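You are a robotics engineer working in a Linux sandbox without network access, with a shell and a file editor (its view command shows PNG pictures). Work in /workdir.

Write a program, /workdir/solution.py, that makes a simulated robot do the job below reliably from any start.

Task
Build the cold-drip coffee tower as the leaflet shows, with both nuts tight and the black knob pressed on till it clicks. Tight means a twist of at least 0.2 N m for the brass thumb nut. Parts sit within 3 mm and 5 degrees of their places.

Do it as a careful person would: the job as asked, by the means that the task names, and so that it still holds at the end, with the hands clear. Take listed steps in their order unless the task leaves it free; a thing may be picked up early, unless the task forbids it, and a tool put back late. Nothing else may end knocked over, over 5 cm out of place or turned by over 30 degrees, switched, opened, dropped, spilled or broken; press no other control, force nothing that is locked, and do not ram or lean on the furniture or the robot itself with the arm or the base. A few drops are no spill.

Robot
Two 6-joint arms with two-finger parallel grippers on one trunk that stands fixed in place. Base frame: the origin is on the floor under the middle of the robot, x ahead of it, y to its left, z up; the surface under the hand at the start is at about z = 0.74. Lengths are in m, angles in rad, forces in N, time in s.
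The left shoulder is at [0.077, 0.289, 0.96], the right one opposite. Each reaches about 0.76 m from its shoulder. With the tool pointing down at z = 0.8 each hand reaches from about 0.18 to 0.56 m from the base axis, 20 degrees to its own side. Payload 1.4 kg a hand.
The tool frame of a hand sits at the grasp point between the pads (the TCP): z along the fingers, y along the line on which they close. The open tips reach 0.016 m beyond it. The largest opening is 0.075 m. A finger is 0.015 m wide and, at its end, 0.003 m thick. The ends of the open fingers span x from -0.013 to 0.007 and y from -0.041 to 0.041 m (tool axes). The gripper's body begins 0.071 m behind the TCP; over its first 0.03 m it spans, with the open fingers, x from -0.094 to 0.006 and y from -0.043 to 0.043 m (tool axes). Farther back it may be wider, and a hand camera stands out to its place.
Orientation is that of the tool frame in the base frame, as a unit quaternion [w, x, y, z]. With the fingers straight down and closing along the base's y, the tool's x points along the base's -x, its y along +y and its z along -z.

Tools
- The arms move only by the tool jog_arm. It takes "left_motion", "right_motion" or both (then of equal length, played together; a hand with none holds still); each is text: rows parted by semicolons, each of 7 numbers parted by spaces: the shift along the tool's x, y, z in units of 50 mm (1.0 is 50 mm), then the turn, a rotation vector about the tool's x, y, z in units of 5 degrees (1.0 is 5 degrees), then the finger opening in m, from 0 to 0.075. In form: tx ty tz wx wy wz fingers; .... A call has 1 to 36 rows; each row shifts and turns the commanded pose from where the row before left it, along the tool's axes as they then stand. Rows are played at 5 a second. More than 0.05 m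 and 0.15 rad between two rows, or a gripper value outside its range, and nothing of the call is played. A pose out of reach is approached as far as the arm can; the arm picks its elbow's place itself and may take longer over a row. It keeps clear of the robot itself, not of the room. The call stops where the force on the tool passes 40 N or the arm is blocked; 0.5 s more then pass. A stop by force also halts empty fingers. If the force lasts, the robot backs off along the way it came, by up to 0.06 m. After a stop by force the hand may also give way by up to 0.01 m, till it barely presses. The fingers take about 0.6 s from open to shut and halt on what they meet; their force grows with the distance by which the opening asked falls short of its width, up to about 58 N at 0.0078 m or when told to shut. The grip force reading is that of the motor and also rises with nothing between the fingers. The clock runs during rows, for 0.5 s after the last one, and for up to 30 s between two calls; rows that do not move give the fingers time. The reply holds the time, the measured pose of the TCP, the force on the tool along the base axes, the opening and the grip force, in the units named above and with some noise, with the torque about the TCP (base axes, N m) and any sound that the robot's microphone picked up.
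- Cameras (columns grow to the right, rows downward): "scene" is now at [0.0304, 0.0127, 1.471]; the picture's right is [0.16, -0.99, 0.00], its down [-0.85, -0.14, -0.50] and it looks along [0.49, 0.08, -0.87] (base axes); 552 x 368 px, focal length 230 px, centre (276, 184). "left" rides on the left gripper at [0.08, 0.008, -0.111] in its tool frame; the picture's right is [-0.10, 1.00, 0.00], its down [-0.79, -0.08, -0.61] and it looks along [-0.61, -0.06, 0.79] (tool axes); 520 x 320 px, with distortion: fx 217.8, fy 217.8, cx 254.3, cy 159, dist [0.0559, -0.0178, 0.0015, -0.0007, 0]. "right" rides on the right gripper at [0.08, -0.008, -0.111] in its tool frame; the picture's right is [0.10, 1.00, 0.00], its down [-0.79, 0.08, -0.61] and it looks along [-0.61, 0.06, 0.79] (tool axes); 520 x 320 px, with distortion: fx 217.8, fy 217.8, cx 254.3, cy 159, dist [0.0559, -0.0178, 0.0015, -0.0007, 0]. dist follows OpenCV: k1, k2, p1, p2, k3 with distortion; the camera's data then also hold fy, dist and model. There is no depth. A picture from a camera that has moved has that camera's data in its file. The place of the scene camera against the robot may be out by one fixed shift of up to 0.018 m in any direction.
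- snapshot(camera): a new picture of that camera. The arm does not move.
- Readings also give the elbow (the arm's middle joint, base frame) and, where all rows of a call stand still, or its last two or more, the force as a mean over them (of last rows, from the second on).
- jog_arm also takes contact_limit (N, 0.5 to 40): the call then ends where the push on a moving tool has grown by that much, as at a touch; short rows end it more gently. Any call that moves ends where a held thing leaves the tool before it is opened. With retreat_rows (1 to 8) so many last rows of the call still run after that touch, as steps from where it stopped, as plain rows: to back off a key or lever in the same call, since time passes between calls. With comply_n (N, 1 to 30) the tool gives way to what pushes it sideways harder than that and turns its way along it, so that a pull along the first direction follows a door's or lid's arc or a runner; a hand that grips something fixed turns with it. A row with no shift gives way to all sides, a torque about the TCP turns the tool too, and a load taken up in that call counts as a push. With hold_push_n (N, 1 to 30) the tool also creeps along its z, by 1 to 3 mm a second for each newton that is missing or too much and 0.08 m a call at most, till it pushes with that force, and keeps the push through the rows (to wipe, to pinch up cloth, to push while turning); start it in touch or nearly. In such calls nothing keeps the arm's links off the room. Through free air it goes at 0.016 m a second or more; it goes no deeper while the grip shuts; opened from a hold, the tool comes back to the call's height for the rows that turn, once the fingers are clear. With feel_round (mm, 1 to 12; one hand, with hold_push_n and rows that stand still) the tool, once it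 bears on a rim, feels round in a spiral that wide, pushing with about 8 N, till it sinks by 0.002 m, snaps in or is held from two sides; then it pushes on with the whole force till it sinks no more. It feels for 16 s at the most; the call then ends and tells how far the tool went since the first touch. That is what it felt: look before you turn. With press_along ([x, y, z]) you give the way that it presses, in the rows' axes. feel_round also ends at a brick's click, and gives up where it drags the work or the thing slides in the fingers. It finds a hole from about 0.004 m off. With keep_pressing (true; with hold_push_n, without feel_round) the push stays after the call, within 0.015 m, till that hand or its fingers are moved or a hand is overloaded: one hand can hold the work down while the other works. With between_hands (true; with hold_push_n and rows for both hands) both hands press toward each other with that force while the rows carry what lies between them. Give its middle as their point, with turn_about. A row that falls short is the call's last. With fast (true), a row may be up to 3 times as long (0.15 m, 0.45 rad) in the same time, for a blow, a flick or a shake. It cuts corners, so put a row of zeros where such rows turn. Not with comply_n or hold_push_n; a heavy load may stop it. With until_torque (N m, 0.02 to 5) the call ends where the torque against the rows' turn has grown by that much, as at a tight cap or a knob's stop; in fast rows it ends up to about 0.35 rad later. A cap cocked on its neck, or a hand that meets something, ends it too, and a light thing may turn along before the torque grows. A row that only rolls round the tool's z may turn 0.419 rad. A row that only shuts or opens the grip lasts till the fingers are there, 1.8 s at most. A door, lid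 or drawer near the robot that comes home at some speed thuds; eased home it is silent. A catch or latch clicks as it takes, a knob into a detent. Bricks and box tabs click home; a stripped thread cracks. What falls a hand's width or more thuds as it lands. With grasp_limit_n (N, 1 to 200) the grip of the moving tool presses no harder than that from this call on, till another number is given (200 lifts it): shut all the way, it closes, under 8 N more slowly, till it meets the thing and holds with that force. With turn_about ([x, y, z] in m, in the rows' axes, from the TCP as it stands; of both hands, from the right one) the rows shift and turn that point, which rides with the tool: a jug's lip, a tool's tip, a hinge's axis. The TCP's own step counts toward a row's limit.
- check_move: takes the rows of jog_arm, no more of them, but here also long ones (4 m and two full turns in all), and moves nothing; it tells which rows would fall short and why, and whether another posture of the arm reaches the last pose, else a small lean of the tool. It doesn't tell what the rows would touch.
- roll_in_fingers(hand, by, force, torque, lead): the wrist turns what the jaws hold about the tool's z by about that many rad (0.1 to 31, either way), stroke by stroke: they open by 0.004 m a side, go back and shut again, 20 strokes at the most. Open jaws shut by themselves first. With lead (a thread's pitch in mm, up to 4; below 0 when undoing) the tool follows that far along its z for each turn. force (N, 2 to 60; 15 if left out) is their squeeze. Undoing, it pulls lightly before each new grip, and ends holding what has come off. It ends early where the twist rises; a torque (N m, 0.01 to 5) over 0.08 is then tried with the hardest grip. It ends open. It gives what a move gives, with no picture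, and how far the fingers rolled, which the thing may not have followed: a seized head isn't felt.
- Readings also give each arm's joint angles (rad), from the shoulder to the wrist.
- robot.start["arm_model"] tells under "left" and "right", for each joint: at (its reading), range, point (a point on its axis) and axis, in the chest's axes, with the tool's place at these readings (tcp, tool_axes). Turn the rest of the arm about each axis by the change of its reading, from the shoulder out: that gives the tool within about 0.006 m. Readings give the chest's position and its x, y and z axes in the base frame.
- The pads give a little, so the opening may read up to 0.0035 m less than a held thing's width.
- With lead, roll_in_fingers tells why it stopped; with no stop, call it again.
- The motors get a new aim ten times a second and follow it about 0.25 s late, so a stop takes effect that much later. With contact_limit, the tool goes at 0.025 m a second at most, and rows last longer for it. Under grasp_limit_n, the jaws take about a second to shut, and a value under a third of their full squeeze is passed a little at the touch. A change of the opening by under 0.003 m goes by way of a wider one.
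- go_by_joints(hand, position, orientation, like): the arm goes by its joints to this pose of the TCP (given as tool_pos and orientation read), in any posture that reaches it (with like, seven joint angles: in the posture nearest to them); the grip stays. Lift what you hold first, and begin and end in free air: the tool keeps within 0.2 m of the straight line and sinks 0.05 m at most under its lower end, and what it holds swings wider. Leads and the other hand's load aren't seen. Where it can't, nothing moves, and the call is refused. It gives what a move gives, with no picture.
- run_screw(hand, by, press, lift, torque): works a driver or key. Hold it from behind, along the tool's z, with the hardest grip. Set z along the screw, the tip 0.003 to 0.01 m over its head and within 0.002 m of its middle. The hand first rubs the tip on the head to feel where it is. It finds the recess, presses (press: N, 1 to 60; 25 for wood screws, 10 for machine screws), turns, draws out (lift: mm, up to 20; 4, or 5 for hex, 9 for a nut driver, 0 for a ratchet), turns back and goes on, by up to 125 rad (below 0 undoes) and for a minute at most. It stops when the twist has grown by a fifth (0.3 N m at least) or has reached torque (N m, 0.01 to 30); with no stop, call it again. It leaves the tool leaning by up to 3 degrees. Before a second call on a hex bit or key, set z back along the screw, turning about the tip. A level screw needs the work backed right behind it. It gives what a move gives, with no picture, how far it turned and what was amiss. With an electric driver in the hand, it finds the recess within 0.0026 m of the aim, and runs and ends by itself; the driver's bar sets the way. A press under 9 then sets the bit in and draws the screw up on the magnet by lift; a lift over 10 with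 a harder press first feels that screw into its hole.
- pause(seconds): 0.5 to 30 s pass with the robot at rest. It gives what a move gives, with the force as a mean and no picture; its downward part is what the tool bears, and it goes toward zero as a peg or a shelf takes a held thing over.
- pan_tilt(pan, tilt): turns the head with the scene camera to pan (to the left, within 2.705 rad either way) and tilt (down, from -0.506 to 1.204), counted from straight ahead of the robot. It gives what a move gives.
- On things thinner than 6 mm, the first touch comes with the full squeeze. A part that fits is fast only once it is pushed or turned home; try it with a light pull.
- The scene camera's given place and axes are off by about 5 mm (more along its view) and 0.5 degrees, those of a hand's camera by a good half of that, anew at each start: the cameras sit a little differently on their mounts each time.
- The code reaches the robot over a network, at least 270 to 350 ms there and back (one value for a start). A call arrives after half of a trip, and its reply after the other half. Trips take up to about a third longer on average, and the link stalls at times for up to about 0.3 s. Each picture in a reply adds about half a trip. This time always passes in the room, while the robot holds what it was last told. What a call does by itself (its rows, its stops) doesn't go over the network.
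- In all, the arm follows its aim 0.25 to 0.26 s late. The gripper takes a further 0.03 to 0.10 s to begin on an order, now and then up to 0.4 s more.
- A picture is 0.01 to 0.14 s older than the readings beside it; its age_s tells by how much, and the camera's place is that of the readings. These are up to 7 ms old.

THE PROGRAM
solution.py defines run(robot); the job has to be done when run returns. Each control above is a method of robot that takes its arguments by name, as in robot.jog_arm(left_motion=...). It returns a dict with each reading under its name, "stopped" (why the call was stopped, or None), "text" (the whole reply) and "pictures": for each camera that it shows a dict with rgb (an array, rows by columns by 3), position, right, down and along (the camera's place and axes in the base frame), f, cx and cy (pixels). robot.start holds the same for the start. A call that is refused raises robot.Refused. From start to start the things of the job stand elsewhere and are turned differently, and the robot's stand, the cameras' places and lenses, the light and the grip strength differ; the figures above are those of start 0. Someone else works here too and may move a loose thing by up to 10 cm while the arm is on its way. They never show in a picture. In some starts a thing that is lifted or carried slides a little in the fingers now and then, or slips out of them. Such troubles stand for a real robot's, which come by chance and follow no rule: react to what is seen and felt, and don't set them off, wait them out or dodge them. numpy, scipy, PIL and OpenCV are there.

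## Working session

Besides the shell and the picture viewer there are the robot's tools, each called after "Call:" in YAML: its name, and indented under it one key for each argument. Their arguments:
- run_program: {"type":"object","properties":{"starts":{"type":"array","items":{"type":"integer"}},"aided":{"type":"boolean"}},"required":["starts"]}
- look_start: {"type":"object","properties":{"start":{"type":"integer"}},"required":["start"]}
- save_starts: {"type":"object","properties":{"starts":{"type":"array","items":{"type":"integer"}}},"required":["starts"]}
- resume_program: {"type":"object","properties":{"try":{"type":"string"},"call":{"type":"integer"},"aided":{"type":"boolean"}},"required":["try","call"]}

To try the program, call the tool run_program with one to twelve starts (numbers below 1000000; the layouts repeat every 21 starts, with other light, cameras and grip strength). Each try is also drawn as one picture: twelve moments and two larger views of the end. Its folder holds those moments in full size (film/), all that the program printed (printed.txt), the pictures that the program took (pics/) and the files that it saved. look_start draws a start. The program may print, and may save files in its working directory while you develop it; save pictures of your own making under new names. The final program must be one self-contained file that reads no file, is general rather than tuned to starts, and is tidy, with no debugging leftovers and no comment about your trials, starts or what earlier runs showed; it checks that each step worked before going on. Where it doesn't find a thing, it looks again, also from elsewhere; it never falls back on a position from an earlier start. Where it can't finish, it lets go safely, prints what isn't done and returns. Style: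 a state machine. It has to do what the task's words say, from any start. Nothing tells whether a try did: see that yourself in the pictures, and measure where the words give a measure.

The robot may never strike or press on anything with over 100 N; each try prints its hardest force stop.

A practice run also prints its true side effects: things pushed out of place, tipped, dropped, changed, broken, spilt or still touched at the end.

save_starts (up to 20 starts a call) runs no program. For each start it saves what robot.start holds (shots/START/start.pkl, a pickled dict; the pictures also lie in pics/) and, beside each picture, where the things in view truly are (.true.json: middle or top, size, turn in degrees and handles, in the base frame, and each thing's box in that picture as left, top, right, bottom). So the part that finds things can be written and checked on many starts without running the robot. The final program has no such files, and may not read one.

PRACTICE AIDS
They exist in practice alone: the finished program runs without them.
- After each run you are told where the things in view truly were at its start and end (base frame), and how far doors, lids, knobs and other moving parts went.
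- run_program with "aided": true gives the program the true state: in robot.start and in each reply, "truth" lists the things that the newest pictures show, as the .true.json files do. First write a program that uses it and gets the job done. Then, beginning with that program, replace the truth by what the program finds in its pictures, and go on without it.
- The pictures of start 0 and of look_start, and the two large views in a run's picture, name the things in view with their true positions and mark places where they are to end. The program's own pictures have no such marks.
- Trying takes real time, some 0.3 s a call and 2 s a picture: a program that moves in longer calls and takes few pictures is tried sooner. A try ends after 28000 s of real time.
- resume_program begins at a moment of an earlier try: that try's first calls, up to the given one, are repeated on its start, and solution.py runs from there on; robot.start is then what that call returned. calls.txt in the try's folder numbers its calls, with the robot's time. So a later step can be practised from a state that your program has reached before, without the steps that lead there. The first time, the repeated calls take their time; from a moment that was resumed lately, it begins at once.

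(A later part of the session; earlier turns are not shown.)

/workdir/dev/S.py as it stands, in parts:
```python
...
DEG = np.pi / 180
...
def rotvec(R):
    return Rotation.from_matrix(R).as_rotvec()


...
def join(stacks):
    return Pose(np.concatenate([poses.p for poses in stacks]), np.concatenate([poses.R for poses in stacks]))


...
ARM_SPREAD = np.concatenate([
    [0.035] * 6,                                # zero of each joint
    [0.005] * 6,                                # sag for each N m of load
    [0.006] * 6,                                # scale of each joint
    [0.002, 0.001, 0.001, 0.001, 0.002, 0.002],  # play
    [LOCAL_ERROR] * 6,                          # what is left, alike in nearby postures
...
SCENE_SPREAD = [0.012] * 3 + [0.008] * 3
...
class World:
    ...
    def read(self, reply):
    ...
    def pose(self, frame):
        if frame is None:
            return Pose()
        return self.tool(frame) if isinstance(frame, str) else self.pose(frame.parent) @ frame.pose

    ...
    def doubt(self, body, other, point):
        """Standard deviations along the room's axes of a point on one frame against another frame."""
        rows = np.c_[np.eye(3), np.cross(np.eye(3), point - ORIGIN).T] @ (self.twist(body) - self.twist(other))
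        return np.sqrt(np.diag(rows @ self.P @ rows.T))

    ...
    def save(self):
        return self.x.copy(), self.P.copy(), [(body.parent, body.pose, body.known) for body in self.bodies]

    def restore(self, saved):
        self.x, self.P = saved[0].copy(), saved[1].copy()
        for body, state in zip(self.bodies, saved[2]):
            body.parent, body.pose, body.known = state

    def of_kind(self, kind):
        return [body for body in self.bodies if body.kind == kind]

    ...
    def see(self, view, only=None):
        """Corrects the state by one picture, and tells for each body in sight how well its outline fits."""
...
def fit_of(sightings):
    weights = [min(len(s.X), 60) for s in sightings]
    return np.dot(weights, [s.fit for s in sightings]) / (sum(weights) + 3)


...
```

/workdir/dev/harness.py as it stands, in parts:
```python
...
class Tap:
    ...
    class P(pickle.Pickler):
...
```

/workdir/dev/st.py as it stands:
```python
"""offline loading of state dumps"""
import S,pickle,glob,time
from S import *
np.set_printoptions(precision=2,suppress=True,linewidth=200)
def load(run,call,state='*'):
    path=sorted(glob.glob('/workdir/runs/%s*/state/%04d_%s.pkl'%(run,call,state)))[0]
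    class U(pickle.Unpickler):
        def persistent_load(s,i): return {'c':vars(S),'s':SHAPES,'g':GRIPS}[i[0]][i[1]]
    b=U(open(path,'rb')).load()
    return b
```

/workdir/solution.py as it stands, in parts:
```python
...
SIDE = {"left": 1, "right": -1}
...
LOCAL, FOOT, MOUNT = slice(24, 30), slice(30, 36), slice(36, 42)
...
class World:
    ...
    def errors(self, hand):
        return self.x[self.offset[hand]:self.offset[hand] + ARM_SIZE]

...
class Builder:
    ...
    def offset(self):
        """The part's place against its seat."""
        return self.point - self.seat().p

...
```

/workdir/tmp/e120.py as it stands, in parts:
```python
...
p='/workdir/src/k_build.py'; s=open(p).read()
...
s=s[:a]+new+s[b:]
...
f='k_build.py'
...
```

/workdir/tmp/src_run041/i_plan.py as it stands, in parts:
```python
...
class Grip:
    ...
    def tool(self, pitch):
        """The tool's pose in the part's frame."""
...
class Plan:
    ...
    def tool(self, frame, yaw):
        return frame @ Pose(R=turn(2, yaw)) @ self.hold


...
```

```bash
cd /workdir; sed -n '76,88p;120,128p;306,330p' runs/041_start62/log.txt | cut -c1-200; cat src/f_find.py; cd dev; python3 show.py 041_start62 140-156
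```

```text
121 276 PLAN lower pillar 1 right 60 0.23 1.34 6 -1 0
129 304 approach 0.65
130 308 grasp miss [ 0.1 -1.2 -2.6]
131 310 grasp miss [-0.6 -0.7 -1.7]
132 311 grasp miss [-0.4  0.5  0. ]
133 313 width 17.20 30.8
134 317 suit 1.50 0.50 -1.00
135 321 REPLY ['heard: thud']
135 321 SETBACK carry the right hand has lost its hold 
155 356 find pillar 0.46 0.38 0.30 [404.3 -70.4 748.8] 90.00
155 356 PLAN lower pillar 1 left 60 0.17 1.27 -78 -1 0
165 387 approach 0.31
166 391 grasp miss [-2.5 -0.5 -2.4]
204 465 MOVED pillar [1. 0. 0.] 0.65
204 465 CHECK lower pillar 1 0.67 [ 0.  -0.8 -0. ] 2.85 0.69
204 465 PLAN lower pillar 2 left 60 0.18 1.31 -24 -1 0
212 489 approach 0.22
212 489 SETBACK approach the pillar is not where it was 
231 524 find pillar 0.21 0.19 0.15 [ 257.1 -229.3  748.8] 90.00
231 524 PLAN lower pillar 2 left 60 0.27 1.41 -84 -1 0
239 550 amiss rack 0.44
239 550 find rack None None
470 1074 release 68.00 68.20
473 1078 amiss pillar 0.37
473 1078 MOVED pillar [ -3.3 -10.6   0. ] 0.59
473 1078 CHECK amber cylinder 0.64 [ 0.5  1.4 -0.9] 1.55 0.75
473 1078 PLAN upper pillar 1 right 65 0.22 1.46 -3 -1 0
480 1097 amiss pillar 0.15
480 1097 find pillar 0.16 0.16 0.16 [ 148.4 -206.   748.8] 90.00
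480 1097 approach 0.15
480 1097 SETBACK approach the pillar is not where it was 
500 1133 find pillar 0.17 0.15 0.14 [ 388.5 -232.1  740. ] 0.00
519 1171 find pillar 0.18 0.16 0.15 [ 289.7 -238.1  740. ] 0.00
538 1210 find pillar 0.20 0.18 0.16 [ 269.7 -231.6  748.8] 90.00
555 1243 find pillar 0.27 0.16 0.16 [ 324.  -226.9  748.8] 90.00
560 1253 FINAL ('carafe', array([ 0.2, -0. ])) ('funnel lid', array([ 0.8, -1.4])) ('amber cylinder', array([0.3, 1.1])) ('filter disc', array([3.1, 1.3])) ('drip dish', array([-0.1,  1.1]))
560 1253 END real 1305 cpu 133


# ---------------------------------------------------------------- finding parts on the table

def ring(radius, height, count=10):
    return [(radius * np.cos(a), radius * np.sin(a), height) for a in np.arange(count) * 2 * np.pi / count]


def lattice(xs, ys, height):
    return [(x, y, height) for x in xs for y in ys]


# Mean and spread of brightness, red against green and blue against green, all relative to the table's green.
COLOURS = {
    "green": ((0, 0, 0), (0.35, 0.04, 0.035)), "paper": ((0.55, 0.15, 0.04), (0.25, 0.04, 0.04)),
    "walnut": ((-0.31, 0.31, -0.02), (0.2, 0.07, 0.05)), "cherry": ((-0.24, 0.43, -0.11), (0.28, 0.08, 0.08)),
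    "birch": ((0.16, 0.29, -0.19), (0.3, 0.06, 0.06)), "cork": ((0.02, 0.37, -0.29), (0.2, 0.04, 0.05)),
    "brass": ((0.08, 0.33, -0.48), (0.3, 0.06, 0.19)), "black": ((-0.6, 0.14, 0.09), (0.22, 0.05, 0.04)),
    "amber": ((-0.16, 0.48, -0.29), (0.2, 0.11, 0.11)), "blue": ((0.05, -0.11, 0.31), (0.25, 0.08, 0.09)),
    "glass": ((0.18, -0.01, 0.05), (0.2, 0.04, 0.025)), "white": ((0.58, 0.13, 0.06), (0.16, 0.03, 0.025)),
    "steel": ((0.32, 0.1, 0.09), (0.18, 0.03, 0.025)), "ceramic": ((0.4, 0.16, 0.01), (0.2, 0.03, 0.025)),
}
# Where each part shows which colour, in the order in which the parts are sought.
PROBES = {
    "leaflet": [("paper", [(x, 0.577 * z, z) for x in range(-200, 201, 25) for z in (12, 60, 130)]),
                ("green", lattice((-250, -240, -230, -220, 220, 230, 240, 250), (-5, 10), 0))],
    "base": [("walnut", lattice((-72, -48, 48, 72), (-38, -20, 20, 38), 18) + ring(18, 18, 4)), ("brass", ring(33, 22))],
    "rack": [("birch", lattice((-35, 0, 40, 68), (-36, 0, 36), 8)),
             ("cherry", [(x, y, z) for x, y in PEGS for z in (45, 70, 92)])],
    "shelf": [("walnut", lattice((-70, -48, -26, 26, 48, 70), (-22, 22), 9) + lattice((-44, -30, 30, 44), (0,), 9))],
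    "flask": [("blue", ring(20, 30) + ring(20, 62))],
    "amber": [("amber", ring(17, 28) + ring(17, 54))],
    "cork": [("cork", ring(24, 9) + ring(11, 9, 5))],
    "lid": [("cherry", ring(24, 11) + ring(14, 11, 5))],
    "funnel": [("white", ring(23, 13))],
    "dish": [("steel", ring(20, 12))],
    "filter": [("ceramic", ring(16, 5))],
    "collar": [("black", ring(20, 14))],
    "nut": [("brass", ring(9, 11))],
    "knob": [("black", ring(6, 11, 5) + ring(6, 21, 5))],
    "carafe": [("glass", ring(20, 14) + ring(20, 44))],
    "pillar": [("cherry", [(0, 0, z) for z in (15, 35, 55, 75)])],
    "needle": [],
}
# A part that has fallen over: its colour, and points (r, z) of its profile, of which two in a row touch the table.
FALLEN = {
    "pillar": ("cherry", (8.8, 0), (8.8, 90)), "amber": ("amber", (12, 0), (26, 17), (26, 65)),
    "flask": ("blue", (12, 0), (29, 17), (29, 77)), "carafe": ("glass", (29, 1), (29, 57)),
    "needle": ("brass", (7, 29.5), (5.6, 91)), "knob": ("black", (11.7, 13), (11.6, 23)),
}
GRID = 0.003
GRID_X, GRID_Y = np.arange(0.12, 0.84, GRID), np.arange(-0.36, 0.63, GRID)


def grid_points(height):
    return np.stack(np.broadcast_arrays(GRID_X[:, None], GRID_Y, TABLE_Z + height), -1)


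def rests(kind, fallen):
    """The ways in which a part may rest: its pose over a point on the table, its probes there, and headings to try."""
    yaws = {"base": np.arange(0, 180, 10), "shelf": np.arange(0, 180, 10), "rack": np.arange(0, 360, 12),
            "leaflet": np.arange(-120, -59, 4)}.get(kind, np.zeros(1)) * DEG
    found = [(Pose(), PROBES[kind], yaws)] if PROBES[kind] else []
    if fallen and kind in FALLEN:
        colour, *points = FALLEN[kind]
        (radius, low), (_, high) = points[-2:]
        xs, ys = np.linspace(-0.4, 0.4, 6) * (high - low), (-0.5 * radius, 0, 0.5 * radius) if radius > 10 else (0,)
        for (r0, z0), (r1, z1) in zip(points, points[1:]):
            R = turn(1, np.arctan2(z1 - z0, r1 - r0))
            middle, foot = R @ [0, 0, (low + high) / 2], R @ [r0, 0, z0]
            probes = [(colour, lattice(xs, ys, round(middle[2] - foot[2])))]
            found.append((Pose(-np.array([middle[0], 0, foot[2]]) * MM, R), probes, np.arange(0, 180, 10) * DEG))
    return found


class Tones:
    """A view's colours against the table's green, where no known thing covers the table."""

    def __init__(self, view):
        self.view, self.spots, self.likeness = view, {}, {}
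        columns, rows = np.meshgrid(np.arange(1, view.width, 3.0), np.arange(1, view.height, 3.0))
        lens = np.array([[view.focal, 0, view.centre[0]], [0, view.focal, view.centre[1]], [0, 0, 1]])
        rays = cv2.undistortPoints(np.stack([columns, rows], -1).reshape(-1, 1, 2), lens, view.dist)[:, 0]
        rays = np.c_[rays, np.ones(len(rays))] @ view.pose.R.T
        self.ground = view.pose.p + rays * ((TABLE_Z - view.pose.p[2]) / np.minimum(rays[:, 2:], -0.2))
        self.coarse = columns.shape
        self.mask()
        light = np.log(view.rgb.astype(np.float32) + 12)
        tones = light @ np.float32([[1 / 3, 1, 0], [1 / 3, -1, -1], [1 / 3, 0, 1]])
        middle = (abs(self.ground[:, :2] - [0.42, 0.15]) < [0.2, 0.3]).all(1)
        sample = tones[1::3, 1::3].reshape(-1, 3)[middle & (self.free[1::3, 1::3].ravel() > 0)]
        self.usable = len(sample) > 300
        if self.usable:
            greenness = -sample[:, 1] - 0.5 * sample[:, 2]
            self.tones = tones - np.median(sample[greenness > np.percentile(greenness, 55)], axis=0)

    def mask(self):
        covered = self.view.hidden(self.ground).reshape(self.coarse).astype(np.uint8)
        covered = cv2.resize(cv2.dilate(covered, np.ones((2, 2))), None, fx=3, fy=3, interpolation=cv2.INTER_NEAREST)
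        self.free = np.ones((self.view.height, self.view.width), np.float32)
        self.free[:len(covered), :covered.shape[1]] -= covered[:self.view.height, :self.view.width]

    def on_grid(self, colour, height):
        """How like the colour the grid's points at this height look, and which of them are in plain sight."""
        if colour not in self.likeness:
            mean, sigma = np.float32(COLOURS[colour])
            self.likeness[colour] = np.exp(-0.5 * (((self.tones - mean) / sigma) ** 2).sum(2))
        if height not in self.spots:
            X = grid_points(height * MM)
            self.spots[height] = np.where(self.view.shows(X)[..., None], self.view.project(X), -9).astype(np.float32)
        return np.stack([cv2.remap(layer, self.spots[height], None, cv2.INTER_LINEAR)
                         for layer in (self.likeness[colour] * self.free, self.free)], -1)


class Table:
    """The green table's rectangle. A wall rises from its left edge, and hides a strip of the green in its shade."""

    SHADE = 0.015

    def __init__(self, green):
        green = cv2.morphologyEx(green.astype(np.uint8), cv2.MORPH_OPEN, np.ones((3, 3)))
        _, labels, stats, _ = cv2.connectedComponentsWithStats(cv2.dilate(green, np.ones((11, 11))))
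        cells = grid_points(0)[(labels == 1 + stats[1:, 4].argmax()) & (green > 0), :2]
        centre, size, angle = cv2.minAreaRect(cells.astype(np.float32))
        quarter = round(angle / 90)
        self.pose, self.half = standing(*centre, (angle - 90 * quarter) * DEG), np.roll(size, quarter) / 2

    def inside(self, X):
        return (self.half - abs(self.pose.inward(X)[..., :2])).min(-1)

    def wall_gap(self, X):
        return self.half[1] + self.SHADE - self.pose.inward(X)[..., 1]


class Finder:
    """Seeks parts that stand on the table in some views: by colour over a grid, then by their outlines."""

    def __init__(self, world, views):
        self.world, self.views = world, views
        for view in views:
            world.restage(view)
        self.tones = [tones for tones in map(Tones, views) if tones.usable]

    def seen(self, colour, height):
        return sum((tones.on_grid(colour, height) for tones in self.tones),
                   np.zeros((len(GRID_X), len(GRID_Y), 2), np.float32))

    def table(self):
        green = self.seen("green", 0)
        return Table(green[..., 0] > 0.15 + 0.3 * green[..., 1])

    def colour_peaks(self, probes, yaws, allowed, count):
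        groups = [(self.seen(colour, z), np.array([p for p in points if p[2] == z]) * MM)
                  for colour, points in probes for z in {p[2] for p in points}]
        groups = [(np.pad(layer, ((90, 90), (90, 90), (0, 0))), points) for layer, points in groups]
        scores = []
        for yaw in yaws:
            total = sum(layer[i:i + len(GRID_X), j:j + len(GRID_Y)] for layer, points in groups
                        for i, j in 90 + np.round(points @ turn(2, yaw).T / GRID).astype(int)[:, :2])
            scores.append(total[..., 0] / (total[..., 1] + 0.25 * sum(len(points) for _, points in groups)))
        score, best = np.max(scores, 0) * allowed, np.argmax(scores, 0)
        peaks = []
        while len(peaks) < count and score.max() > max([0.15] + [0.5 * peak for peak, _ in peaks]):
            i, j = np.unravel_index(score.argmax(), score.shape)
            peaks.append((score[i, j], standing(GRID_X[i], GRID_Y[j], yaws[best[i, j]])))
            score[max(i - 4, 0):i + 5, max(j - 4, 0):j + 5] = 0
        return peaks

    def sightings(self, family):
        found = []
        for view in self.views:
            others, view.occluders = view.occluders, view.occluders + self.world.pieces(family)
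            found += [Sighting(self.world, view, body) for body in family if self.world.in_front(view, body)]
            view.occluders = others
        return [sighting.place(self.world) for sighting in found if len(sighting.X) >= 8]

    def outline_fit(self, family, pose, rest):
        """Shifts and turns the pose on the table to where the outline fits best; gives the fit and the body's pose."""
        body = family[0]
        body.parent, body.pose = None, pose @ rest
        reach = 0.02 if body.kind == "leaflet" else 0.008
        swing = 0.2 if lying(rest) else 0 if body.round else 0.06 if body.kind == "leaflet" else 0.12
        sightings = self.sightings(family)
        if not sightings:
            return 0, pose
        best = np.zeros(3)
        for blur, width in ((2.0, 1), (1.0, 0.35), (1.0, 0.12)):
            tries = best + self.world.rng.uniform(-1, 1, (300 if swing else 120, 3)) * [reach, reach, swing] * width
            twists = (twist_map(np.eye(3), pose.p)[:, [0, 1, 5]] @ tries.T).astype(np.float32)
            score = 0
            for s in sightings:
                every = len(s.X) // 60 + 1
                moved = s.uv[::every] + np.moveaxis(s.motion[::every] @ twists, 2, 0)
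                score = score + s.view.edge_support(moved, s.normal[::every], blur).sum(1)
            best = tries[np.argmax(score)]
        body.pose = standing(*(pose.p[:2] + best[:2]), pose.yaw + best[2]) @ rest
        for sighting in sightings:
            sighting.place(self.world).measure(1.0)
        weights = np.array([min(len(s.X), 40) * s.share for s in sightings])
        return weights @ [s.fit for s in sightings] / (weights.sum() + 2), body.pose

    def vacant(self, body):
        """The cells of the grid that no other thing takes up, and where the body was not sought in vain."""
        cells = self.world.table.inside(grid_points(0)) > -0.01
        for other in self.world.present():
            if other.parent is None:
                near = norm(grid_points(0) - other.pose.p) < 2 * other.pieces[0].bound + 0.03
                X = other.pose.inward(grid_points(0.003)[near])
                cells[near] &= np.min([piece.distance(X) for piece in other.pieces if piece.solid], 0) > 0.006
        for point in body.decoys:
            cells &= norm(grid_points(0) - point) > 0.02
        return cells

    def perches(self, body):
        """The likeliest poses in which the body stands on something of the tower, each with its rest above the table."""
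        world, found = self.world, []
        pieces = [(piece, pose, top_of(piece, pose)) for _, piece, pose in world.pieces(world.family(world.of_kind("base")[0]))]
        for support, at, top in pieces:
            X = grid_points(top - TABLE_Z).reshape(-1, 3)
            X = X[(norm((X - at.p)[:, :2]) < half_width(support)) & (norm((X - body.lost_at)[:, :2]) < 0.08)]
            for piece, pose, high in pieces:
                if high > top + 0.006:
                    X = X[piece.distance(pose.inward(X + 0.008 * UP)) > radius_of(body) - 0.004]
            if len(X) and half_width(support) > 0.02 and top < body.lost_at[2] + 0.01:
                score = 0
                for view in self.views:
                    points, tangent, _ = view.outline(body.pieces, Pose(X.mean(0)), 6)
                    normal = view.normals(points + X.mean(0), tangent)
                    support_ = view.edge_support(view.project(points + X[:, None]), normal, 1.5)
                    score = score + (support_ * view.shows(points + X[:, None])).sum(1)
                found.append((standing(*X[np.argmax(score), :2]), Pose((top - TABLE_Z) * UP)))
        return found

    def find(self, body, fallen, allowed=True):
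        """Puts the body where it is found among the allowed cells of the grid; tells whether it was."""
        family = self.world.family(body)
        before, allowed, tried = (body.parent, body.pose), allowed & self.vacant(body), []
        for rest, probes, yaws in rests(body.kind, fallen):
            for colour, pose in self.colour_peaks(probes, yaws, allowed, 5):
                for swing in np.arange(0, 360, 90 if body.kind == "rack" else 180 if lying(rest) else 360) * DEG:
                    fit, found = self.outline_fit(family, standing(*pose.p[:2], pose.yaw + swing), rest)
                    either_way_up = body.kind == "pillar" and lying(rest)
                    tried.append((fit * np.sqrt(colour) * (not either_way_up or found.R[0, 2] > 0), found))
        for pose, rest in self.perches(body) if body.round and body.lost_at is not None else ():
            fit, found = self.outline_fit(family, pose, rest)
            tried.append((0.7 * fit * (fit > 0.42), found))
        body.parent, body.pose = before
        score, pose = max(tried, key=lambda entry: entry[0], default=(0, None))
        note("find", body.kind, *sorted([entry[0] for entry in tried])[:-4:-1], pose and pose.p / MM, pose and pose.tilt / DEG)
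        if score < 0.2:
            return False
        perched = pose.p[2] > TABLE_Z + 0.01 and not lying(pose)
        self.world.put(body, None, pose, spread(0.004, 0.002, 0.06, 1e-3) if perched else
                       spread(0.01, 2e-4, 1e-3, 0.05 if body.has_heading else 1e-3))
        for view in self.views:
            view.occluders = view.occluders + self.world.pieces(family)
        for tones in self.tones:
            tones.mask()
        return True
```

View /workdir/tmp/a.png

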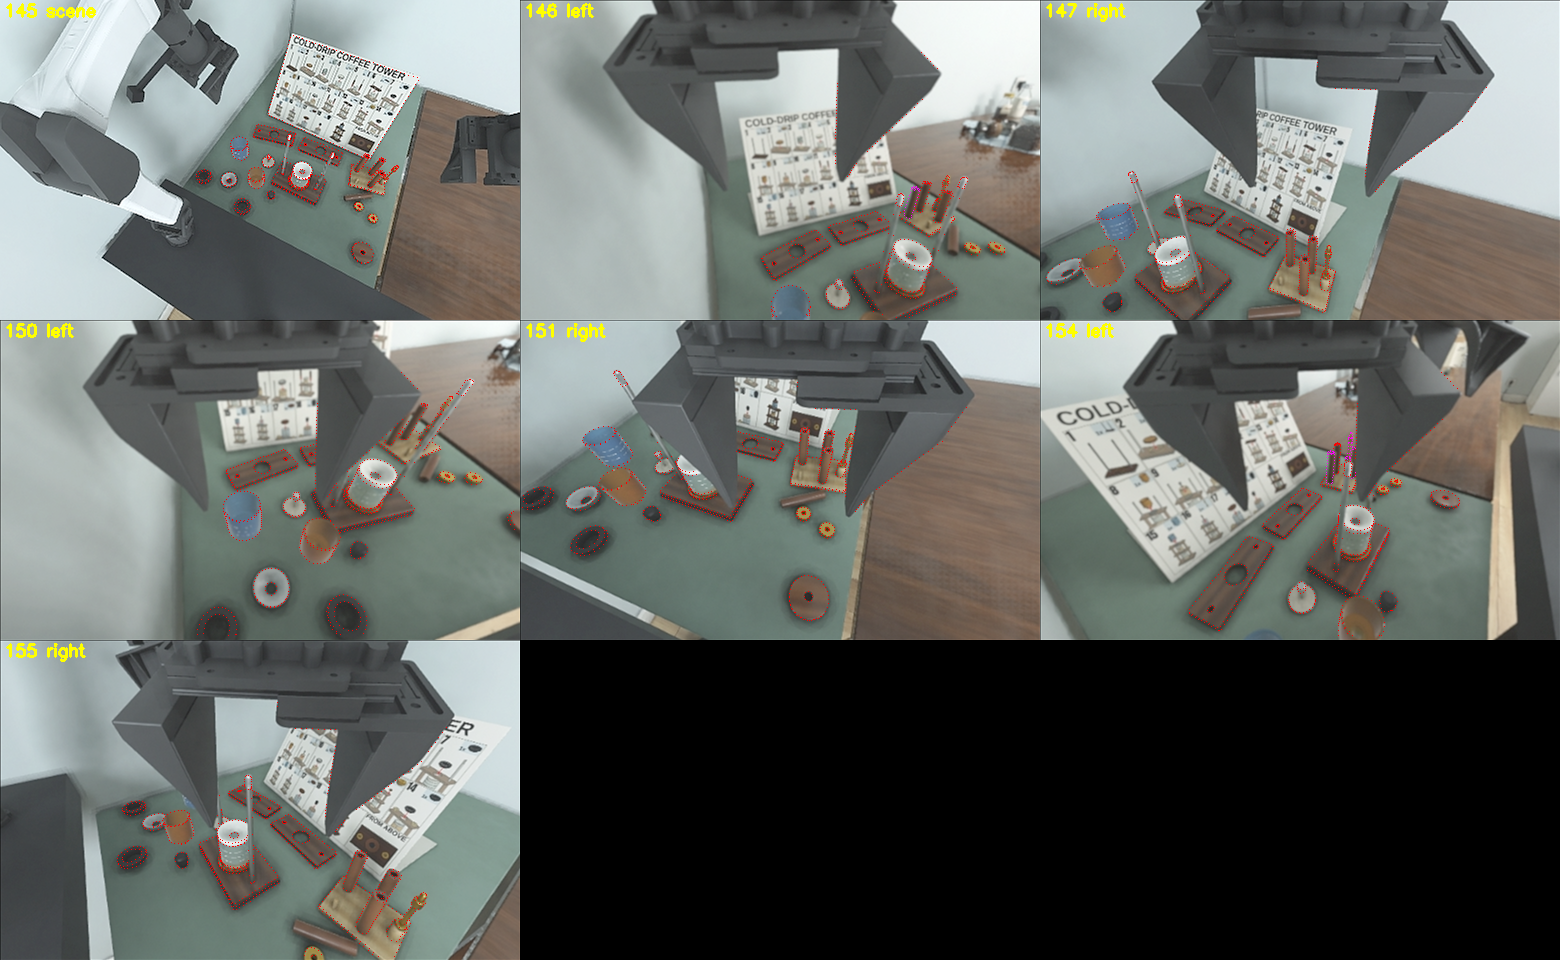

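```bash
cd /workdir/dev; python3 build.py >/dev/null 2>&1; cp ../solution.py ../tmp/sol_check.py; cat build.py | head -20; cat > r58.py <<'E'
from st import *
import json,sys,glob
from PIL import Image
run='041_start58'
S.note=lambda *a:print(*a)
rec=pickle.load(open('/workdir/runs/%s/rec.pkl'%run,'rb'))
files=sorted(glob.glob('/workdir/runs/%s/pics/*.json'%run))
print([f.split('/')[-1] for f in files[:16]])
print(json.load(open(files[10])))
b=load(run,16,'approach');w=b.world
for h in SIDE:
    print(h,w.errors(h)[:6]*1e3,w.errors(h)[6:12]*1e3,w.errors(h)[12:18]*1e3,w.errors(h)[18:24]*1e3,w.errors(h)[FOOT]*1e3,w.errors(h)[MOUNT]*1e3)
    o=w.offset[h];print(' sd',np.sqrt(np.diag(w.P))[o:o+42]*1e3)
for i in range(11,32):
    r=rec[i][2];print(i+1,rec[i][0],np.delete(r['left_joint angles'],2),r['left_wrist_force'],r.get('stopped'))
E
python3 r58.py; python3 show.py 041_start62 162-165 209-212
```

```text
import glob,sys
def source(upto='z'):
    return ''.join(open(f).read() for f in sorted(glob.glob('/workdir/src/[a-z]_*.py')) if f.split('/')[-1][0]<=upto)
def lib(upto='z'):
    open('/workdir/dev/S.py','w').write(source(upto))
if __name__=='__main__':
    lib()
    if len(sys.argv)>1:
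        open('/workdir/solution.py','w').write(source()+''.join(open(f).read() for f in sys.argv[1:] if f!='-'))
['000_left.json', '000_right.json', '000_scene.json', '006_scene.json', '007_left.json', '008_right.json', '012_left.json', '013_right.json', '017_left.json', '018_right.json', '025_left.json', '026_scene.json', '031_left.json', '032_scene.json', '037_left.json', '038_scene.json']
{'position': [0.2371, 0.2233, 0.9743], 'right': [0.8471, 0.5314, -0.0026], 'down': [0.3495, -0.5534, 0.7561], 'along': [0.4004, -0.6413, -0.6545], 'f': 217.8, 'cx': 254.3, 'cy': 159.0, 'fy': 217.8, 'dist': [0.0559, -0.0178, 0.0015, -0.0007, 0], 'model': 'radial', 'age_s': 0.023}
left [ 24.71  40.36 -24.54  18.09  24.94  -5.22] [ 0.    1.6  -3.62  1.35 -0.    0.  ] [-1.88 -1.25 -3.01  1.59  0.01 -0.98] [-0.57  0.73 -0.22  0.79  1.53 -1.67] [ 6.68  6.05 -7.   -4.44 -5.2  -0.02] [ 1.49  1.38 -3.83 -0.11  4.17 -0.71]
 sd [ 8.11 15.94 22.6  11.77  6.38  6.49  5.    2.19  4.04  4.29  4.99  5.    5.42  5.91  5.16  5.92  5.79  3.04  1.77  0.93  0.97  0.87  1.17  1.67  0.92  0.91  0.9   0.9   0.93  0.97  2.93  2.64  2.68
  5.83  6.63  1.    0.14  0.2   0.15  0.87  1.49  1.5 ]
right [ 20.3    9.88 -10.28 -21.14  37.43 -19.35] [ 0.    0.72 -0.57 -0.27 -0.07  0.01] [-4.38 -0.15 -0.32 -1.47  0.24  1.5 ] [ 0.11 -0.07 -0.17 -0.37 -0.95  2.39] [10.92  1.68 -1.52  0.42 -7.22  0.02] [-0.54 -1.11  5.12  3.24 -2.07  3.32]
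 sd [ 7.81 18.3  22.57 12.22  5.09  6.9   5.    3.05  3.93  3.82  5.    5.    4.44  5.98  5.74  5.67  5.97  3.71  0.96  0.86  0.85  0.83  1.15  1.41  1.    1.    1.    1.    1.    1.    2.72  2.73  2.81
  4.74  4.34  1.    0.13  0.22  0.13  0.91  1.44  1.63]
12 jog_arm [ 0.12 -0.13  1.75  1.32  1.38 -0.7 ] [0.5, -1.0, 0.7] None
13 jog_arm [ 0.12 -0.13  1.75  1.32  1.38 -0.7 ] [-0.6, -0.3, -1.1] NoneTraceback (most recent call last):
  File "/workdir/dev/r58.py", line 15, in <module>
    r=rec[i][2];print(i+1,rec[i][0],np.delete(r['left_joint angles'],2),r['left_wrist_force'],r.get('stopped'))
                                              ~^^^^^^^^^^^^^^^^^^^^^
KeyError: 'left_joint angles'
```

View /workdir/tmp/a.png

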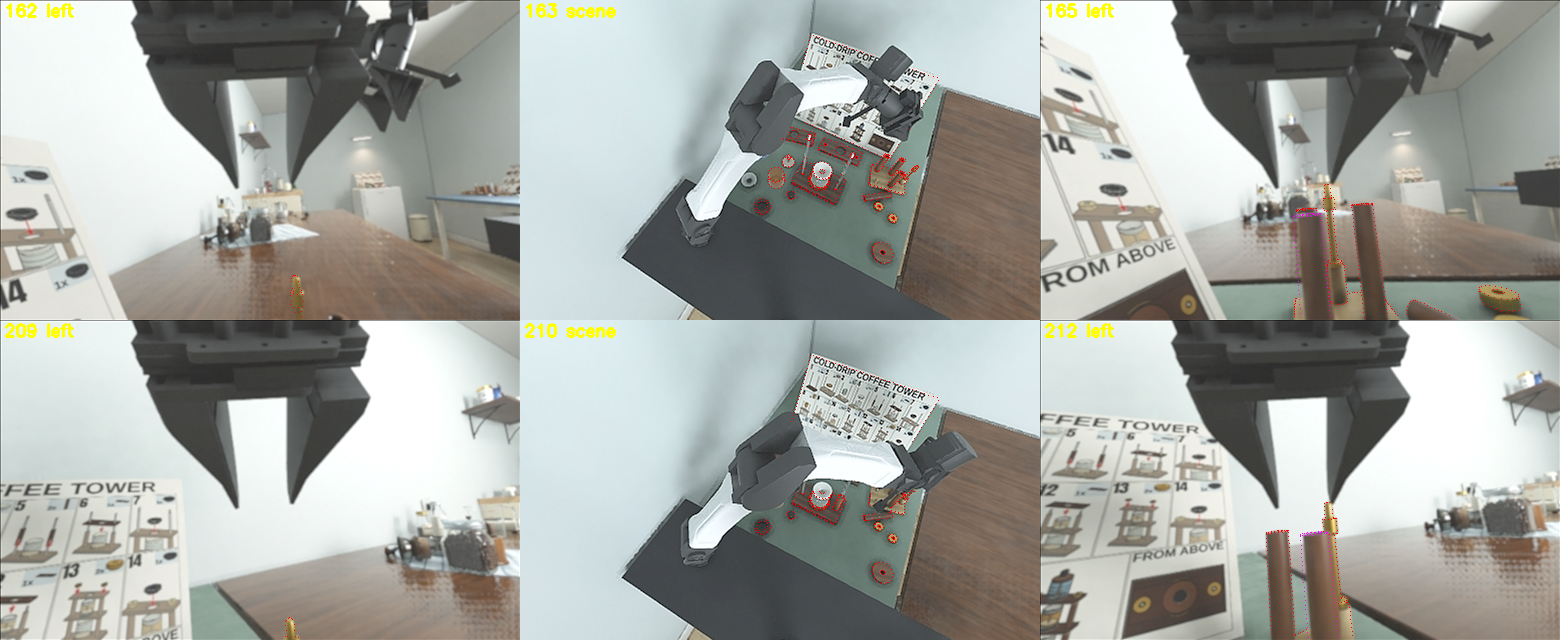

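```bash
cd /workdir/dev; cat > rp.py <<'E'
"""replay helpers"""
from st import *
import json,sys,glob
from PIL import Image
S.note=lambda *a:print('   ',*a)
class Replay:
    def __init__(s,run):
        s.run=run;s.rec=pickle.load(open('/workdir/runs/%s/rec.pkl'%run,'rb'))
        files=sorted(glob.glob('/workdir/runs/%s/pics/*.json'%run),key=lambda f:int(f.split('/')[-1].split('_')[0]))[3:]
        snaps=[i+1 for i,r in enumerate(s.rec) if r[0]=='snapshot']
        assert len(files)==len(snaps),(len(files),len(snaps))
        s.files=dict(zip(snaps,files))
    def pic(s,call):
        f=s.files[call];d=json.load(open(f));d['rgb']=np.array(Image.open(f[:-4]+'png').convert('RGB'));return s.rec[call-1][1]['camera'],d
    def play(s,w,lo,hi):
        for c in range(lo,hi+1):
            r=s.rec[c-1][2]
            if 'left_joint angles' in r: w.read(r)
    def view(s,w,call):
        return w.view(*s.pic(call))
def fits(res): return ' '.join('%s:%.2f'%(b.kind,x.fit) for b,x in res.items() if len(x.X)>=20)
E
cat > r58.py <<'E'
from rp import *
R=Replay('041_start58')
for i in range(11,32):
    r=R.rec[i][2]
    if 'left_joint angles' in r: print(i+1,R.rec[i][0],np.delete(r['left_joint angles'],2),r['left_wrist_force'],r['left_elbow'],r.get('stopped'))
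for seed in range(3):
    b=load(R.run,16,'approach');w=b.world;w.rng=np.random.default_rng(seed)
    R.play(w,17,19);v=R.view(w,20);x0=w.x.copy();P0=w.P.copy();t0=w.tool('left')
    print('doubt',w.doubt('left',b.base,t0.p)*1e3)
    print(fits(w.see(v)));print((w.tool('left').p-t0.p)*1e3,rotvec(w.tool('left').R@t0.R.T)*1e3)
for sig in (0.005,0.01,0.02):
    b=load(R.run,16,'approach');w=b.world
    R.play(w,17,19);v=R.view(w,20);t0=w.tool('left');x0=w.x.copy()
    i=np.arange(24,30);w.P[i,i]+=sig**2
    print(sig,fits(w.see(v)));print((w.tool('left').p-t0.p)*1e3,rotvec(w.tool('left').R@t0.R.T)*1e3,(w.x-x0)[24:30]*1e3,(w.x-x0)[:6]*1e3)
E
python3 r58.py; sed -n 1,400p ../src/i_plan.py | grep -n "failed" ; grep -n "def best_plan" -A48 ../src/i_plan.py
```

```text
12 jog_arm [ 0.12 -0.13  1.75  1.32  1.38 -0.7 ] [0.5, -1.0, 0.7] [0.042, 0.301, 1.2225] None
13 jog_arm [ 0.12 -0.13  1.75  1.32  1.38 -0.7 ] [-0.6, -0.3, -1.1] [0.042, 0.301, 1.2225] None
16 jog_arm [ 0.12 -0.13  1.75  1.32  1.38 -0.7 ] [-0.3, -0.4, 0.0] [0.042, 0.301, 1.2225] None
17 jog_arm [ 0.61  0.1   2.1   0.75  1.49 -0.29] [-0.2, -0.2, 0.4] [0.0977, 0.2736, 1.2199] None
18 go_by_joints [ 0.61  0.1   2.1   0.75  1.49 -0.29] [-0.4, 0.2, 0.6] [0.0977, 0.2736, 1.2199] None
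19 jog_arm [ 0.61  0.1   2.1   0.75  1.49 -0.29] [-1.6, 0.5, -0.2] [0.0977, 0.2736, 1.2199] None
22 jog_arm [ 0.67  0.1   2.09  0.76  1.48 -0.34] [-0.1, -0.3, -0.4] [0.0978, 0.2699, 1.2228] None
23 go_by_joints [ 0.67  0.1   2.09  0.76  1.48 -0.34] [-0.2, 0.4, 0.1] [0.0978, 0.2699, 1.2228] None
24 jog_arm [ 0.67  0.1   2.09  0.76  1.48 -0.34] [-1.5, 0.5, -1.0] [0.0978, 0.2688, 1.2203] None
27 jog_arm [ 0.67  0.1   2.09  0.76  1.48 -0.35] [-0.3, -0.7, -0.5] [0.095, 0.2726, 1.2234] None
28 go_by_joints [ 0.67  0.1   2.09  0.76  1.48 -0.35] [0.3, -0.5, -0.1] [0.095, 0.2726, 1.2234] None
29 jog_arm [ 0.67  0.1   2.09  0.76  1.48 -0.35] [-0.9, 0.2, 0.7] [0.0989, 0.2697, 1.2244] None
32 jog_arm [ 0.67  0.3   2.26  0.39  1.49 -0.34] [1.2, 0.6, -0.3] [0.1357, 0.2393, 1.212] None
doubt [2.06 2.12 1.94]
base:0.35 rack:0.19 shelf:0.37 amber:0.04 cork:0.31 lid:0.23 funnel:0.30 nut:0.13 carafe:0.22 pillar:0.23 finger:0.92 finger:0.88
[ 0.   -0.04 -0.  ] [-0.26  0.01  0.13]
doubt [2.06 2.12 1.94]
base:0.35 rack:0.20 shelf:0.37 amber:0.03 cork:0.31 lid:0.20 funnel:0.29 nut:0.12 carafe:0.22 pillar:0.22 finger:0.92 finger:0.88
[ 0.   -0.04 -0.  ] [-0.26  0.01  0.13]
doubt [2.06 2.12 1.94]
base:0.35 rack:0.19 shelf:0.38 amber:0.03 cork:0.31 lid:0.24 funnel:0.29 nut:0.14 carafe:0.22 pillar:0.23 finger:0.92 finger:0.88
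[ 0.   -0.04 -0.  ] [-0.26  0.01  0.13]
0.005 base:0.51 rack:0.54 shelf:0.62 amber:0.29 cork:0.48 lid:0.53 funnel:0.72 carafe:0.45 pillar:0.73 finger:0.92 finger:0.88
[6.33 7.58 1.59] [13.72  0.86 12.97] [-9.14 -0.31 -4.69  3.65  6.11  0.57] [-17.73 -22.32   1.63  15.27  -3.38 -16.65]
0.01 base:0.51 rack:0.53 shelf:0.59 amber:0.34 cork:0.48 lid:0.56 funnel:0.75 carafe:0.47 pillar:0.76 finger:0.92 finger:0.88
[6.8  8.1  1.64] [11.11  1.57 11.82] [-18.02   1.56  -9.18   7.8    4.91  -7.55] [-12.28 -18.54   2.32  10.16  -4.49 -11.25]
0.02 base:0.44 rack:0.55 shelf:0.66 amber:0.46 cork:0.61 lid:0.61 funnel:0.83 carafe:0.61 pillar:0.79 finger:0.92 finger:0.88
[8.46 9.5  2.7 ] [9.46 5.42 6.66] [-31.58   6.86 -19.73  19.35   0.07 -25.  ] [ -6.91 -12.3    1.08   6.79  -3.03  -6.35]
321:def best_plan(world, job, seat, parts, failed):
327:        alike = [other for other in failed if (other.body, other.hand) == (plan.body, plan.hand)]
321:def best_plan(world, job, seat, parts, failed):
322-    """The cheapest plan for the job; where the part is hard to take, one that first sets it or a neighbour aside."""
323-    def direct(body):
324-        return plans(world, job, seat, takes(world, body, ANY_PITCH if lying(world.pose(body)) else job.grip.pitches))
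325-
326-    def cost(plan):
327-        alike = [other for other in failed if (other.body, other.hand) == (plan.body, plan.hand)]
328-        return plan.cost + sum(3 / (1 + ((plan.pitch - other.pitch) / 0.2) ** 2) for other in alike)
329-
330-    def hard():
331-        return not any(plan.take_cost < FAIR for plan in found)
332-
333-    found = [plan for body in parts for plan in direct(body)]
334-    for body in parts if hard() else ():
335-        for plan in aside_plans(world, body, takes(world, body, ANY_PITCH)):
336-            saved = world.save()
337-            body.parent, body.pose = None, plan.job.spot
338-            plan.cost += 2 + min((onward.cost for onward in direct(body)), default=np.inf)
339-            world.restore(saved)
340-            found += [plan] * bool(np.isfinite(plan.cost))
341-    for other in blockers(world, parts[0]) if hard() else ():
342-        clearing = [plan for plan in aside_plans(world, other, takes(world, other, ANY_PITCH))
343-                    if plan.take_cost < FAIR and norm(plan.job.spot.p - world.pose(parts[0]).p) > 0.13]
344-        if clearing:
345-            return min(clearing, key=cost)
346-    return min(found or turning_plans(world, parts[0]), key=cost, default=None)
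347-
348-
349-def lookout(world, hand, tool):
350-    """A free pose well above this one, from which the hand's camera sees what is about."""
351-    back = np.cross(tool.R[:, 1], -UP)
352-    poses = tool.shifted(np.array([length * (np.cos(rise) * back + np.sin(rise) * UP)
353-                                   for length in (0.09, 0.07, 0.12, 0.05, 0.03, 0) for rise in (1.57, 1.1, 0.6)]))
354-    return poses[np.minimum(Room(world, hand).gap(poses, Hand(world, hand, OPEN)), 0.015).argmax()]
355-
356-
357-def watching_poses(world, hand, points, worker_ways, elsewhere):
358-    """Poses from which this hand's camera sees the points from the side, clear of the other hand's work, best first."""
359-    worker = OTHER[hand]
360-    target, lens = points.mean(0), world.mount(hand)
361-    distance, pitch, yaw = (a.ravel() for a in np.meshgrid((0.25, 0.3, 0.36, 0.44), np.arange(10, 71, 15) * DEG, YAWS[::2]))
362-    sight = aim(yaw, pitch + 30 * DEG)[..., 2]
363-    tools = Pose(target - distance[:, None] * sight - aim(yaw, pitch) @ lens.p, aim(yaw, pitch))
364-    own = unit((target - (worker_ways[0] @ world.mount(worker)).p)[:2])
365-    merit = (0.1 + (sight[:, 0] * own[1] - sight[:, 1] * own[0]) ** 2) / distance ** 1.5
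366-    if elsewhere:
367-        merit *= np.minimum(norm((tools @ lens).p - world.camera_pose(hand).p) / 0.2, 1) ** 3
368-    now, ahead = world.posture(), []
369-    for tool in worker_ways:
```

Call:
save_starts:
  starts: [58]

```text
shots/58: start.pkl, pics/000_scene.true.json, pics/000_right.true.json, pics/000_left.true.json
```

```bash
cd /workdir/dev; cat > r58.py <<'E'
from rp import *
R=Replay('041_start58')
truth=json.load(open(glob.glob('/workdir/shots/58/pics/*scene.true.json')[0]))
T=truth if isinstance(truth,list) else truth.get('things',truth)
print(str(T)[:600])
b=load(R.run,16,'approach');w=b.world
for x in w.bodies:
    if x.parent is None: print(x.kind,x.pose.p*1e3,x.pose.yaw/DEG)
for t in (T if isinstance(T,list) else T.values()): print(t.get('name'),t.get('middle',t.get('top')))
E
python3 r58.py
```

```text
[{'name': 'tower base', 'centre': [0.437, 0.148, 0.857], 'size': [0.164, 0.096, 0.234], 'yaw': -85.0, 'tilt': 0, 'foot_top_z': [0.74, 0.974], 'box': [275, 120, 326, 173]}, {'name': 'cork mat', 'centre': [0.285, 0.133, 0.745], 'size': [0.06, 0.06, 0.01], 'yaw': 3.0, 'tilt': 0, 'foot_top_z': [0.74, 0.75], 'box': [277, 181, 293, 197]}, {'name': 'glass carafe', 'centre': [0.388, 0.016, 0.769], 'size': [0.058, 0.058, 0.058], 'yaw': -87.0, 'tilt': 0, 'foot_top_z': [0.74, 0.798], 'box': [317, 166, 335, 186]}, {'name': 'white funnel lid', 'centre': [0.29, 0.018, 0.747], 'size': [0.058, 0.058, 0.015], 
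leaflet [690.63  83.79 740.  ] -90.89585456258989
base [455.27 150.93 740.16] 95.19530397157926
rack [534.6  -57.82 739.95] -101.55886532283814
shelf [618.12 191.98 740.06] 103.68012525136352
shelf [610.9  377.15 739.98] 72.91577844741393
flask [411.54 417.71 740.01] 4.6651874436792226e-05
amber [316.87 230.54 740.05] 7.982676691670282e-05
cork [303.99 135.52 739.88] -5.294484367459571e-05
lid [269.56 -59.37 739.99] 2.1242271980058136e-05
funnel [309.04  20.84 739.96] 6.571398452043638e-05
dish [491.93 350.76 740.  ] 7.264930228484677e-05
filter [411.53 336.16 739.93] -1.8971054797459354e-05
collar [288.55 445.42 739.99] -1.0022913813467424e-05
collar [272.47 338.54 740.  ] -1.9469389442018865e-05
nut [330.65 -64.91 740.  ] 2.2211464494433532e-05
nut [ 345.9  -138.11  739.96] 2.8325581347014718e-05
knob [ 434.63 -125.3   739.97] 5.010121670587167e-06
carafe [408.    18.47 740.12] -8.214529272580279e-05
tower base None
cork mat None
glass carafe None
white funnel lid None
wooden pillar None
wooden pillar None
wooden pillar None
wooden pillar None
tower shelf None
black collar None
tower shelf None
black collar None
amber grounds cylinder None
ceramic filter disc None
steel drip dish None
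blue water flask None
```

```bash
cd /workdir/dev; cat > r58.py <<'E'
from rp import *
import os
R=Replay('041_start58')
S.note=lambda *a:None
def overall(res): return fit_of([x for b,x in res.items() if b.kind!='finger' and b.parent not in SIDE])
P0=None
def run(mode):
    b=load(R.run,16,'approach');w=b.world;last=16
    prior=np.r_[ARM_SPREAD,ARM_SPREAD,SCENE_SPREAD]
    for c in (20,21,25,26,30,31,33,37,38,40,50,51,53,57,58,60):
        R.play(w,last+1,c);last=c;v=R.view(w,c);saved=w.save()
        res=w.see(v);f=overall(res);g=None
        if f<0.45:
            w.restore(saved)
            if mode[0]=='s': w.P*=mode[1]
            if mode[0]=='m':
                w.P*=mode[1]; i=np.arange(24,30)+w.offset[v.camera]
                if v.camera!='scene': w.P[i,i]+=mode[2]**2
            res=w.see(v);g=overall(res)
        print(c,v.camera,'%.2f'%f,g and '%.2f'%g,b.base.pose.p[:2]*1e3,w.of_kind('cork')[0].pose.p[:2]*1e3,w.x[-6:-3]*1e3,fits(res) if c in (20,40,60) else '')
m=eval(sys.argv[1]);print(m);run(m)
E
for m in "('s',9)" "('s',25)" "('m',9,0.004)" "('s',100)"; do OMP_NUM_THREADS=1 python3 r58.py "$m" > "../tmp/o_$m.txt" 2>&1 & done; wait; cat ../tmp/o_\(*; nproc
```

```text
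('m', 9, 0.004)
20 left 0.26 0.72 [449.88 153.14] [300.27 137.88] [-0.24  5.43 -3.46] base:0.61 rack:0.54 shelf:0.81 amber:0.83 cork:0.68 lid:0.66 funnel:0.86 carafe:0.71 pillar:0.82 finger:0.94 finger:0.88
21 scene 0.78 None [449.95 153.28] [300.3 138. ] [ 0.13  4.57 -2.7 ] 
25 left 0.72 None [448.44 153.46] [299.19 138.12] [-0.8   4.5  -2.68] 
26 scene 0.78 None [448.46 153.51] [299.19 138.17] [-0.64  4.66 -2.14] 
30 left 0.72 None [448.09 153.52] [299.05 138.2 ] [-0.79  4.7  -2.14] 
31 scene 0.79 None [448.09 153.54] [299.05 138.22] [-0.59  4.71 -1.67] 
33 left 0.79 None [448.12 153.54] [299.13 138.21] [-0.47  4.58 -1.62] 
37 left 0.74 None [447.95 153.61] [299.05 138.31] [-0.54  4.74 -1.66] 
38 scene 0.78 None [447.95 153.63] [299.05 138.34] [-0.43  4.81 -1.36] 
40 left 0.77 None [447.93 153.61] [299.09 138.14] [-0.3   4.32 -1.47] base:0.58 shelf:0.88 amber:0.78 cork:0.76 funnel:0.94 nut:0.83 carafe:0.77 finger:0.87 finger:0.94
50 right 0.66 None [447.68 152.31] [298.85 136.76] [-0.45  2.61 -1.03] 
51 scene 0.78 None [447.68 152.33] [298.85 136.75] [-0.73  2.84 -1.22] 
53 right 0.51 None [447.87 152.73] [299.03 137.08] [-0.51  3.27 -0.85] 
57 right 0.67 None [447.91 152.65] [299.04 137.03] [-0.43  3.1  -0.58] 
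58 scene 0.79 None [447.92 152.66] [299.05 137.03] [-0.53  3.14 -0.68] 
60 right 0.54 None [448.01 152.63] [299.14 137.06] [-0.51  3.41 -0.65] base:0.44 shelf:0.53 shelf:0.61 flask:0.69 amber:0.60 cork:0.58 dish:0.42 filter:0.58 collar:0.32 finger:0.86 finger:0.94
('s', 100)
20 left 0.26 0.73 [447.29 153.28] [300.21 137.76] [ 1.3   3.6  -1.84] base:0.62 rack:0.53 shelf:0.82 amber:0.80 cork:0.73 lid:0.70 funnel:0.87 carafe:0.74 pillar:0.85 finger:0.93 finger:0.88
21 scene 0.78 None [446.94 153.59] [299.88 137.71] [3.58 3.89 0.99] 
25 left 0.73 None [444.99 156.35] [297.97 137.76] [ 2.95 -1.69  0.51] 
26 scene 0.78 None [445.39 155.42] [298.26 137.75] [2.7  0.06 1.38] 
30 left 0.74 None [445.64 154.83] [298.38 137.76] [2.28 1.03 1.22] 
31 scene 0.78 None [445.71 154.74] [298.44 137.81] [2.33 1.32 1.89] 
33 left 0.78 None [446.57 153.32] [298.83 137.85] [1.89 4.   1.65] 
37 left 0.75 None [446.98 152.  ] [299.17 137.52] [1.37 5.71 1.15] 
38 scene 0.78 None [446.74 152.84] [298.99 137.7 ] [1.53 4.88 1.38] 
40 left 0.76 None [447.04 152.25] [299.18 137.48] [1.31 5.54 0.83] base:0.52 shelf:0.87 amber:0.76 cork:0.78 funnel:0.94 nut:0.83 carafe:0.77 finger:0.87 finger:0.94
50 right 0.63 None [446.91 150.58] [299.02 135.92] [0.69 3.3  0.61] 
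51 scene 0.78 None [446.7  151.42] [298.87 136.18] [-0.18  1.81  0.45] 
53 right 0.56 None [447.15 153.51] [299.4  137.21] [1.04 0.57 0.68] 
57 right 0.66 None [447.11 153.32] [299.35 137.05] [1.18 0.21 0.99] 
58 scene 0.79 None [447.19 153.15] [299.42 137.03] [0.94 0.36 1.02] 
60 right 0.57 None [448.05 153.07] [300.29 136.91] [1.87 0.17 0.87] base:0.42 shelf:0.47 shelf:0.61 flask:0.68 amber:0.64 cork:0.72 dish:0.45 filter:0.61 collar:0.39 finger:0.86 finger:0.94
('s', 25)
20 left 0.26 0.73 [450.92 153.51] [299.71 138.67] [-3.15  3.93 -1.43] base:0.72 rack:0.52 shelf:0.77 amber:0.88 cork:0.77 lid:0.70 funnel:0.85 carafe:0.68 pillar:0.82 finger:0.92 finger:0.88
21 scene 0.79 None [450.77 153.64] [299.6  138.82] [0.03 3.43 0.47] 
25 left 0.75 None [450.24 153.42] [299.21 138.41] [-0.36  2.32  0.04] 
26 scene 0.78 None [450.22 153.42] [299.2  138.45] [-0.11  2.85  0.42] 
30 left 0.74 None [450.17 153.39] [299.23 138.44] [-0.19  2.77  0.13] 
31 scene 0.79 None [450.16 153.36] [299.23 138.46] [0.01 3.09 0.5 ] 
33 left 0.81 None [450.2  152.98] [299.35 138.04] [0.52 2.49 0.85] 
37 left 0.76 None [450.14 152.94] [299.32 138.06] [0.5  2.47 0.81] 
38 scene 0.79 None [450.14 152.91] [299.32 138.08] [0.58 2.61 1.05] 
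40 left 0.78 None [450.08 152.81] [299.28 137.94] [0.66 2.47 1.05] base:0.61 shelf:0.91 amber:0.76 cork:0.78 funnel:0.95 nut:0.84 carafe:0.76 finger:0.87 finger:0.94
50 right 0.67 None [449.98 151.07] [299.09 136.41] [0.71 0.64 0.92] 
51 scene 0.78 None [450.   150.93] [299.11 136.38] [-0.26  0.39  0.28] 
53 right 0.61 None [450.47 151.22] [299.48 136.74] [-0.13  0.64 -0.31] 
57 right 0.70 None [450.43 151.22] [299.42 136.77] [ 0.01  0.4  -0.07] 
58 scene 0.78 None [450.46 151.12] [299.44 136.75] [-0.29  0.33 -0.3 ] 
60 right 0.62 None [450.9  150.95] [299.8  136.85] [-0.21  0.92 -0.47] base:0.63 shelf:0.57 shelf:0.66 flask:0.66 amber:0.66 cork:0.71 dish:0.43 filter:0.58 collar:0.31 finger:0.86 finger:0.94
('s', 9)
20 left 0.26 0.72 [449.77 153.21] [300.19 137.92] [-0.38  5.45 -3.45] base:0.61 rack:0.53 shelf:0.82 amber:0.83 cork:0.68 lid:0.68 funnel:0.86 carafe:0.73 pillar:0.83 finger:0.94 finger:0.88
21 scene 0.78 None [449.84 153.35] [300.22 138.04] [ 0.04  4.57 -2.68] 
25 left 0.72 None [448.4  153.48] [299.19 138.11] [-0.8   4.45 -2.63] 
26 scene 0.78 None [448.41 153.53] [299.19 138.16] [-0.64  4.61 -2.09] 
30 left 0.72 None [448.05 153.56] [299.06 138.21] [-0.76  4.67 -2.08] 
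31 scene 0.79 None [448.05 153.58] [299.05 138.23] [-0.58  4.69 -1.65] 
33 left 0.80 None [448.09 153.64] [299.13 138.26] [-0.5   4.56 -1.68] 
37 left 0.74 None [447.93 153.68] [299.07 138.32] [-0.53  4.64 -1.69] 
38 scene 0.79 None [447.93 153.69] [299.07 138.35] [-0.42  4.71 -1.39] 
40 left 0.77 None [447.92 153.68] [299.11 138.15] [-0.28  4.19 -1.5 ] base:0.58 shelf:0.88 amber:0.78 cork:0.77 funnel:0.94 nut:0.83 carafe:0.77 finger:0.87 finger:0.94
50 right 0.65 None [447.66 152.37] [298.85 136.76] [-0.44  2.53 -1.04] 
51 scene 0.78 None [447.65 152.39] [298.85 136.76] [-0.73  2.79 -1.22] 
53 right 0.51 None [447.8  152.72] [298.99 137.04] [-0.53  3.15 -0.8 ] 
57 right 0.67 None [447.85 152.64] [299.   136.99] [-0.45  3.   -0.52] 
58 scene 0.79 None [447.86 152.65] [299.01 137.  ] [-0.55  3.05 -0.62] 
60 right 0.55 None [447.95 152.63] [299.09 137.02] [-0.54  3.31 -0.6 ] base:0.44 shelf:0.53 shelf:0.61 flask:0.69 amber:0.60 cork:0.58 dish:0.42 filter:0.60 collar:0.33 finger:0.86 finger:0.94
2
```

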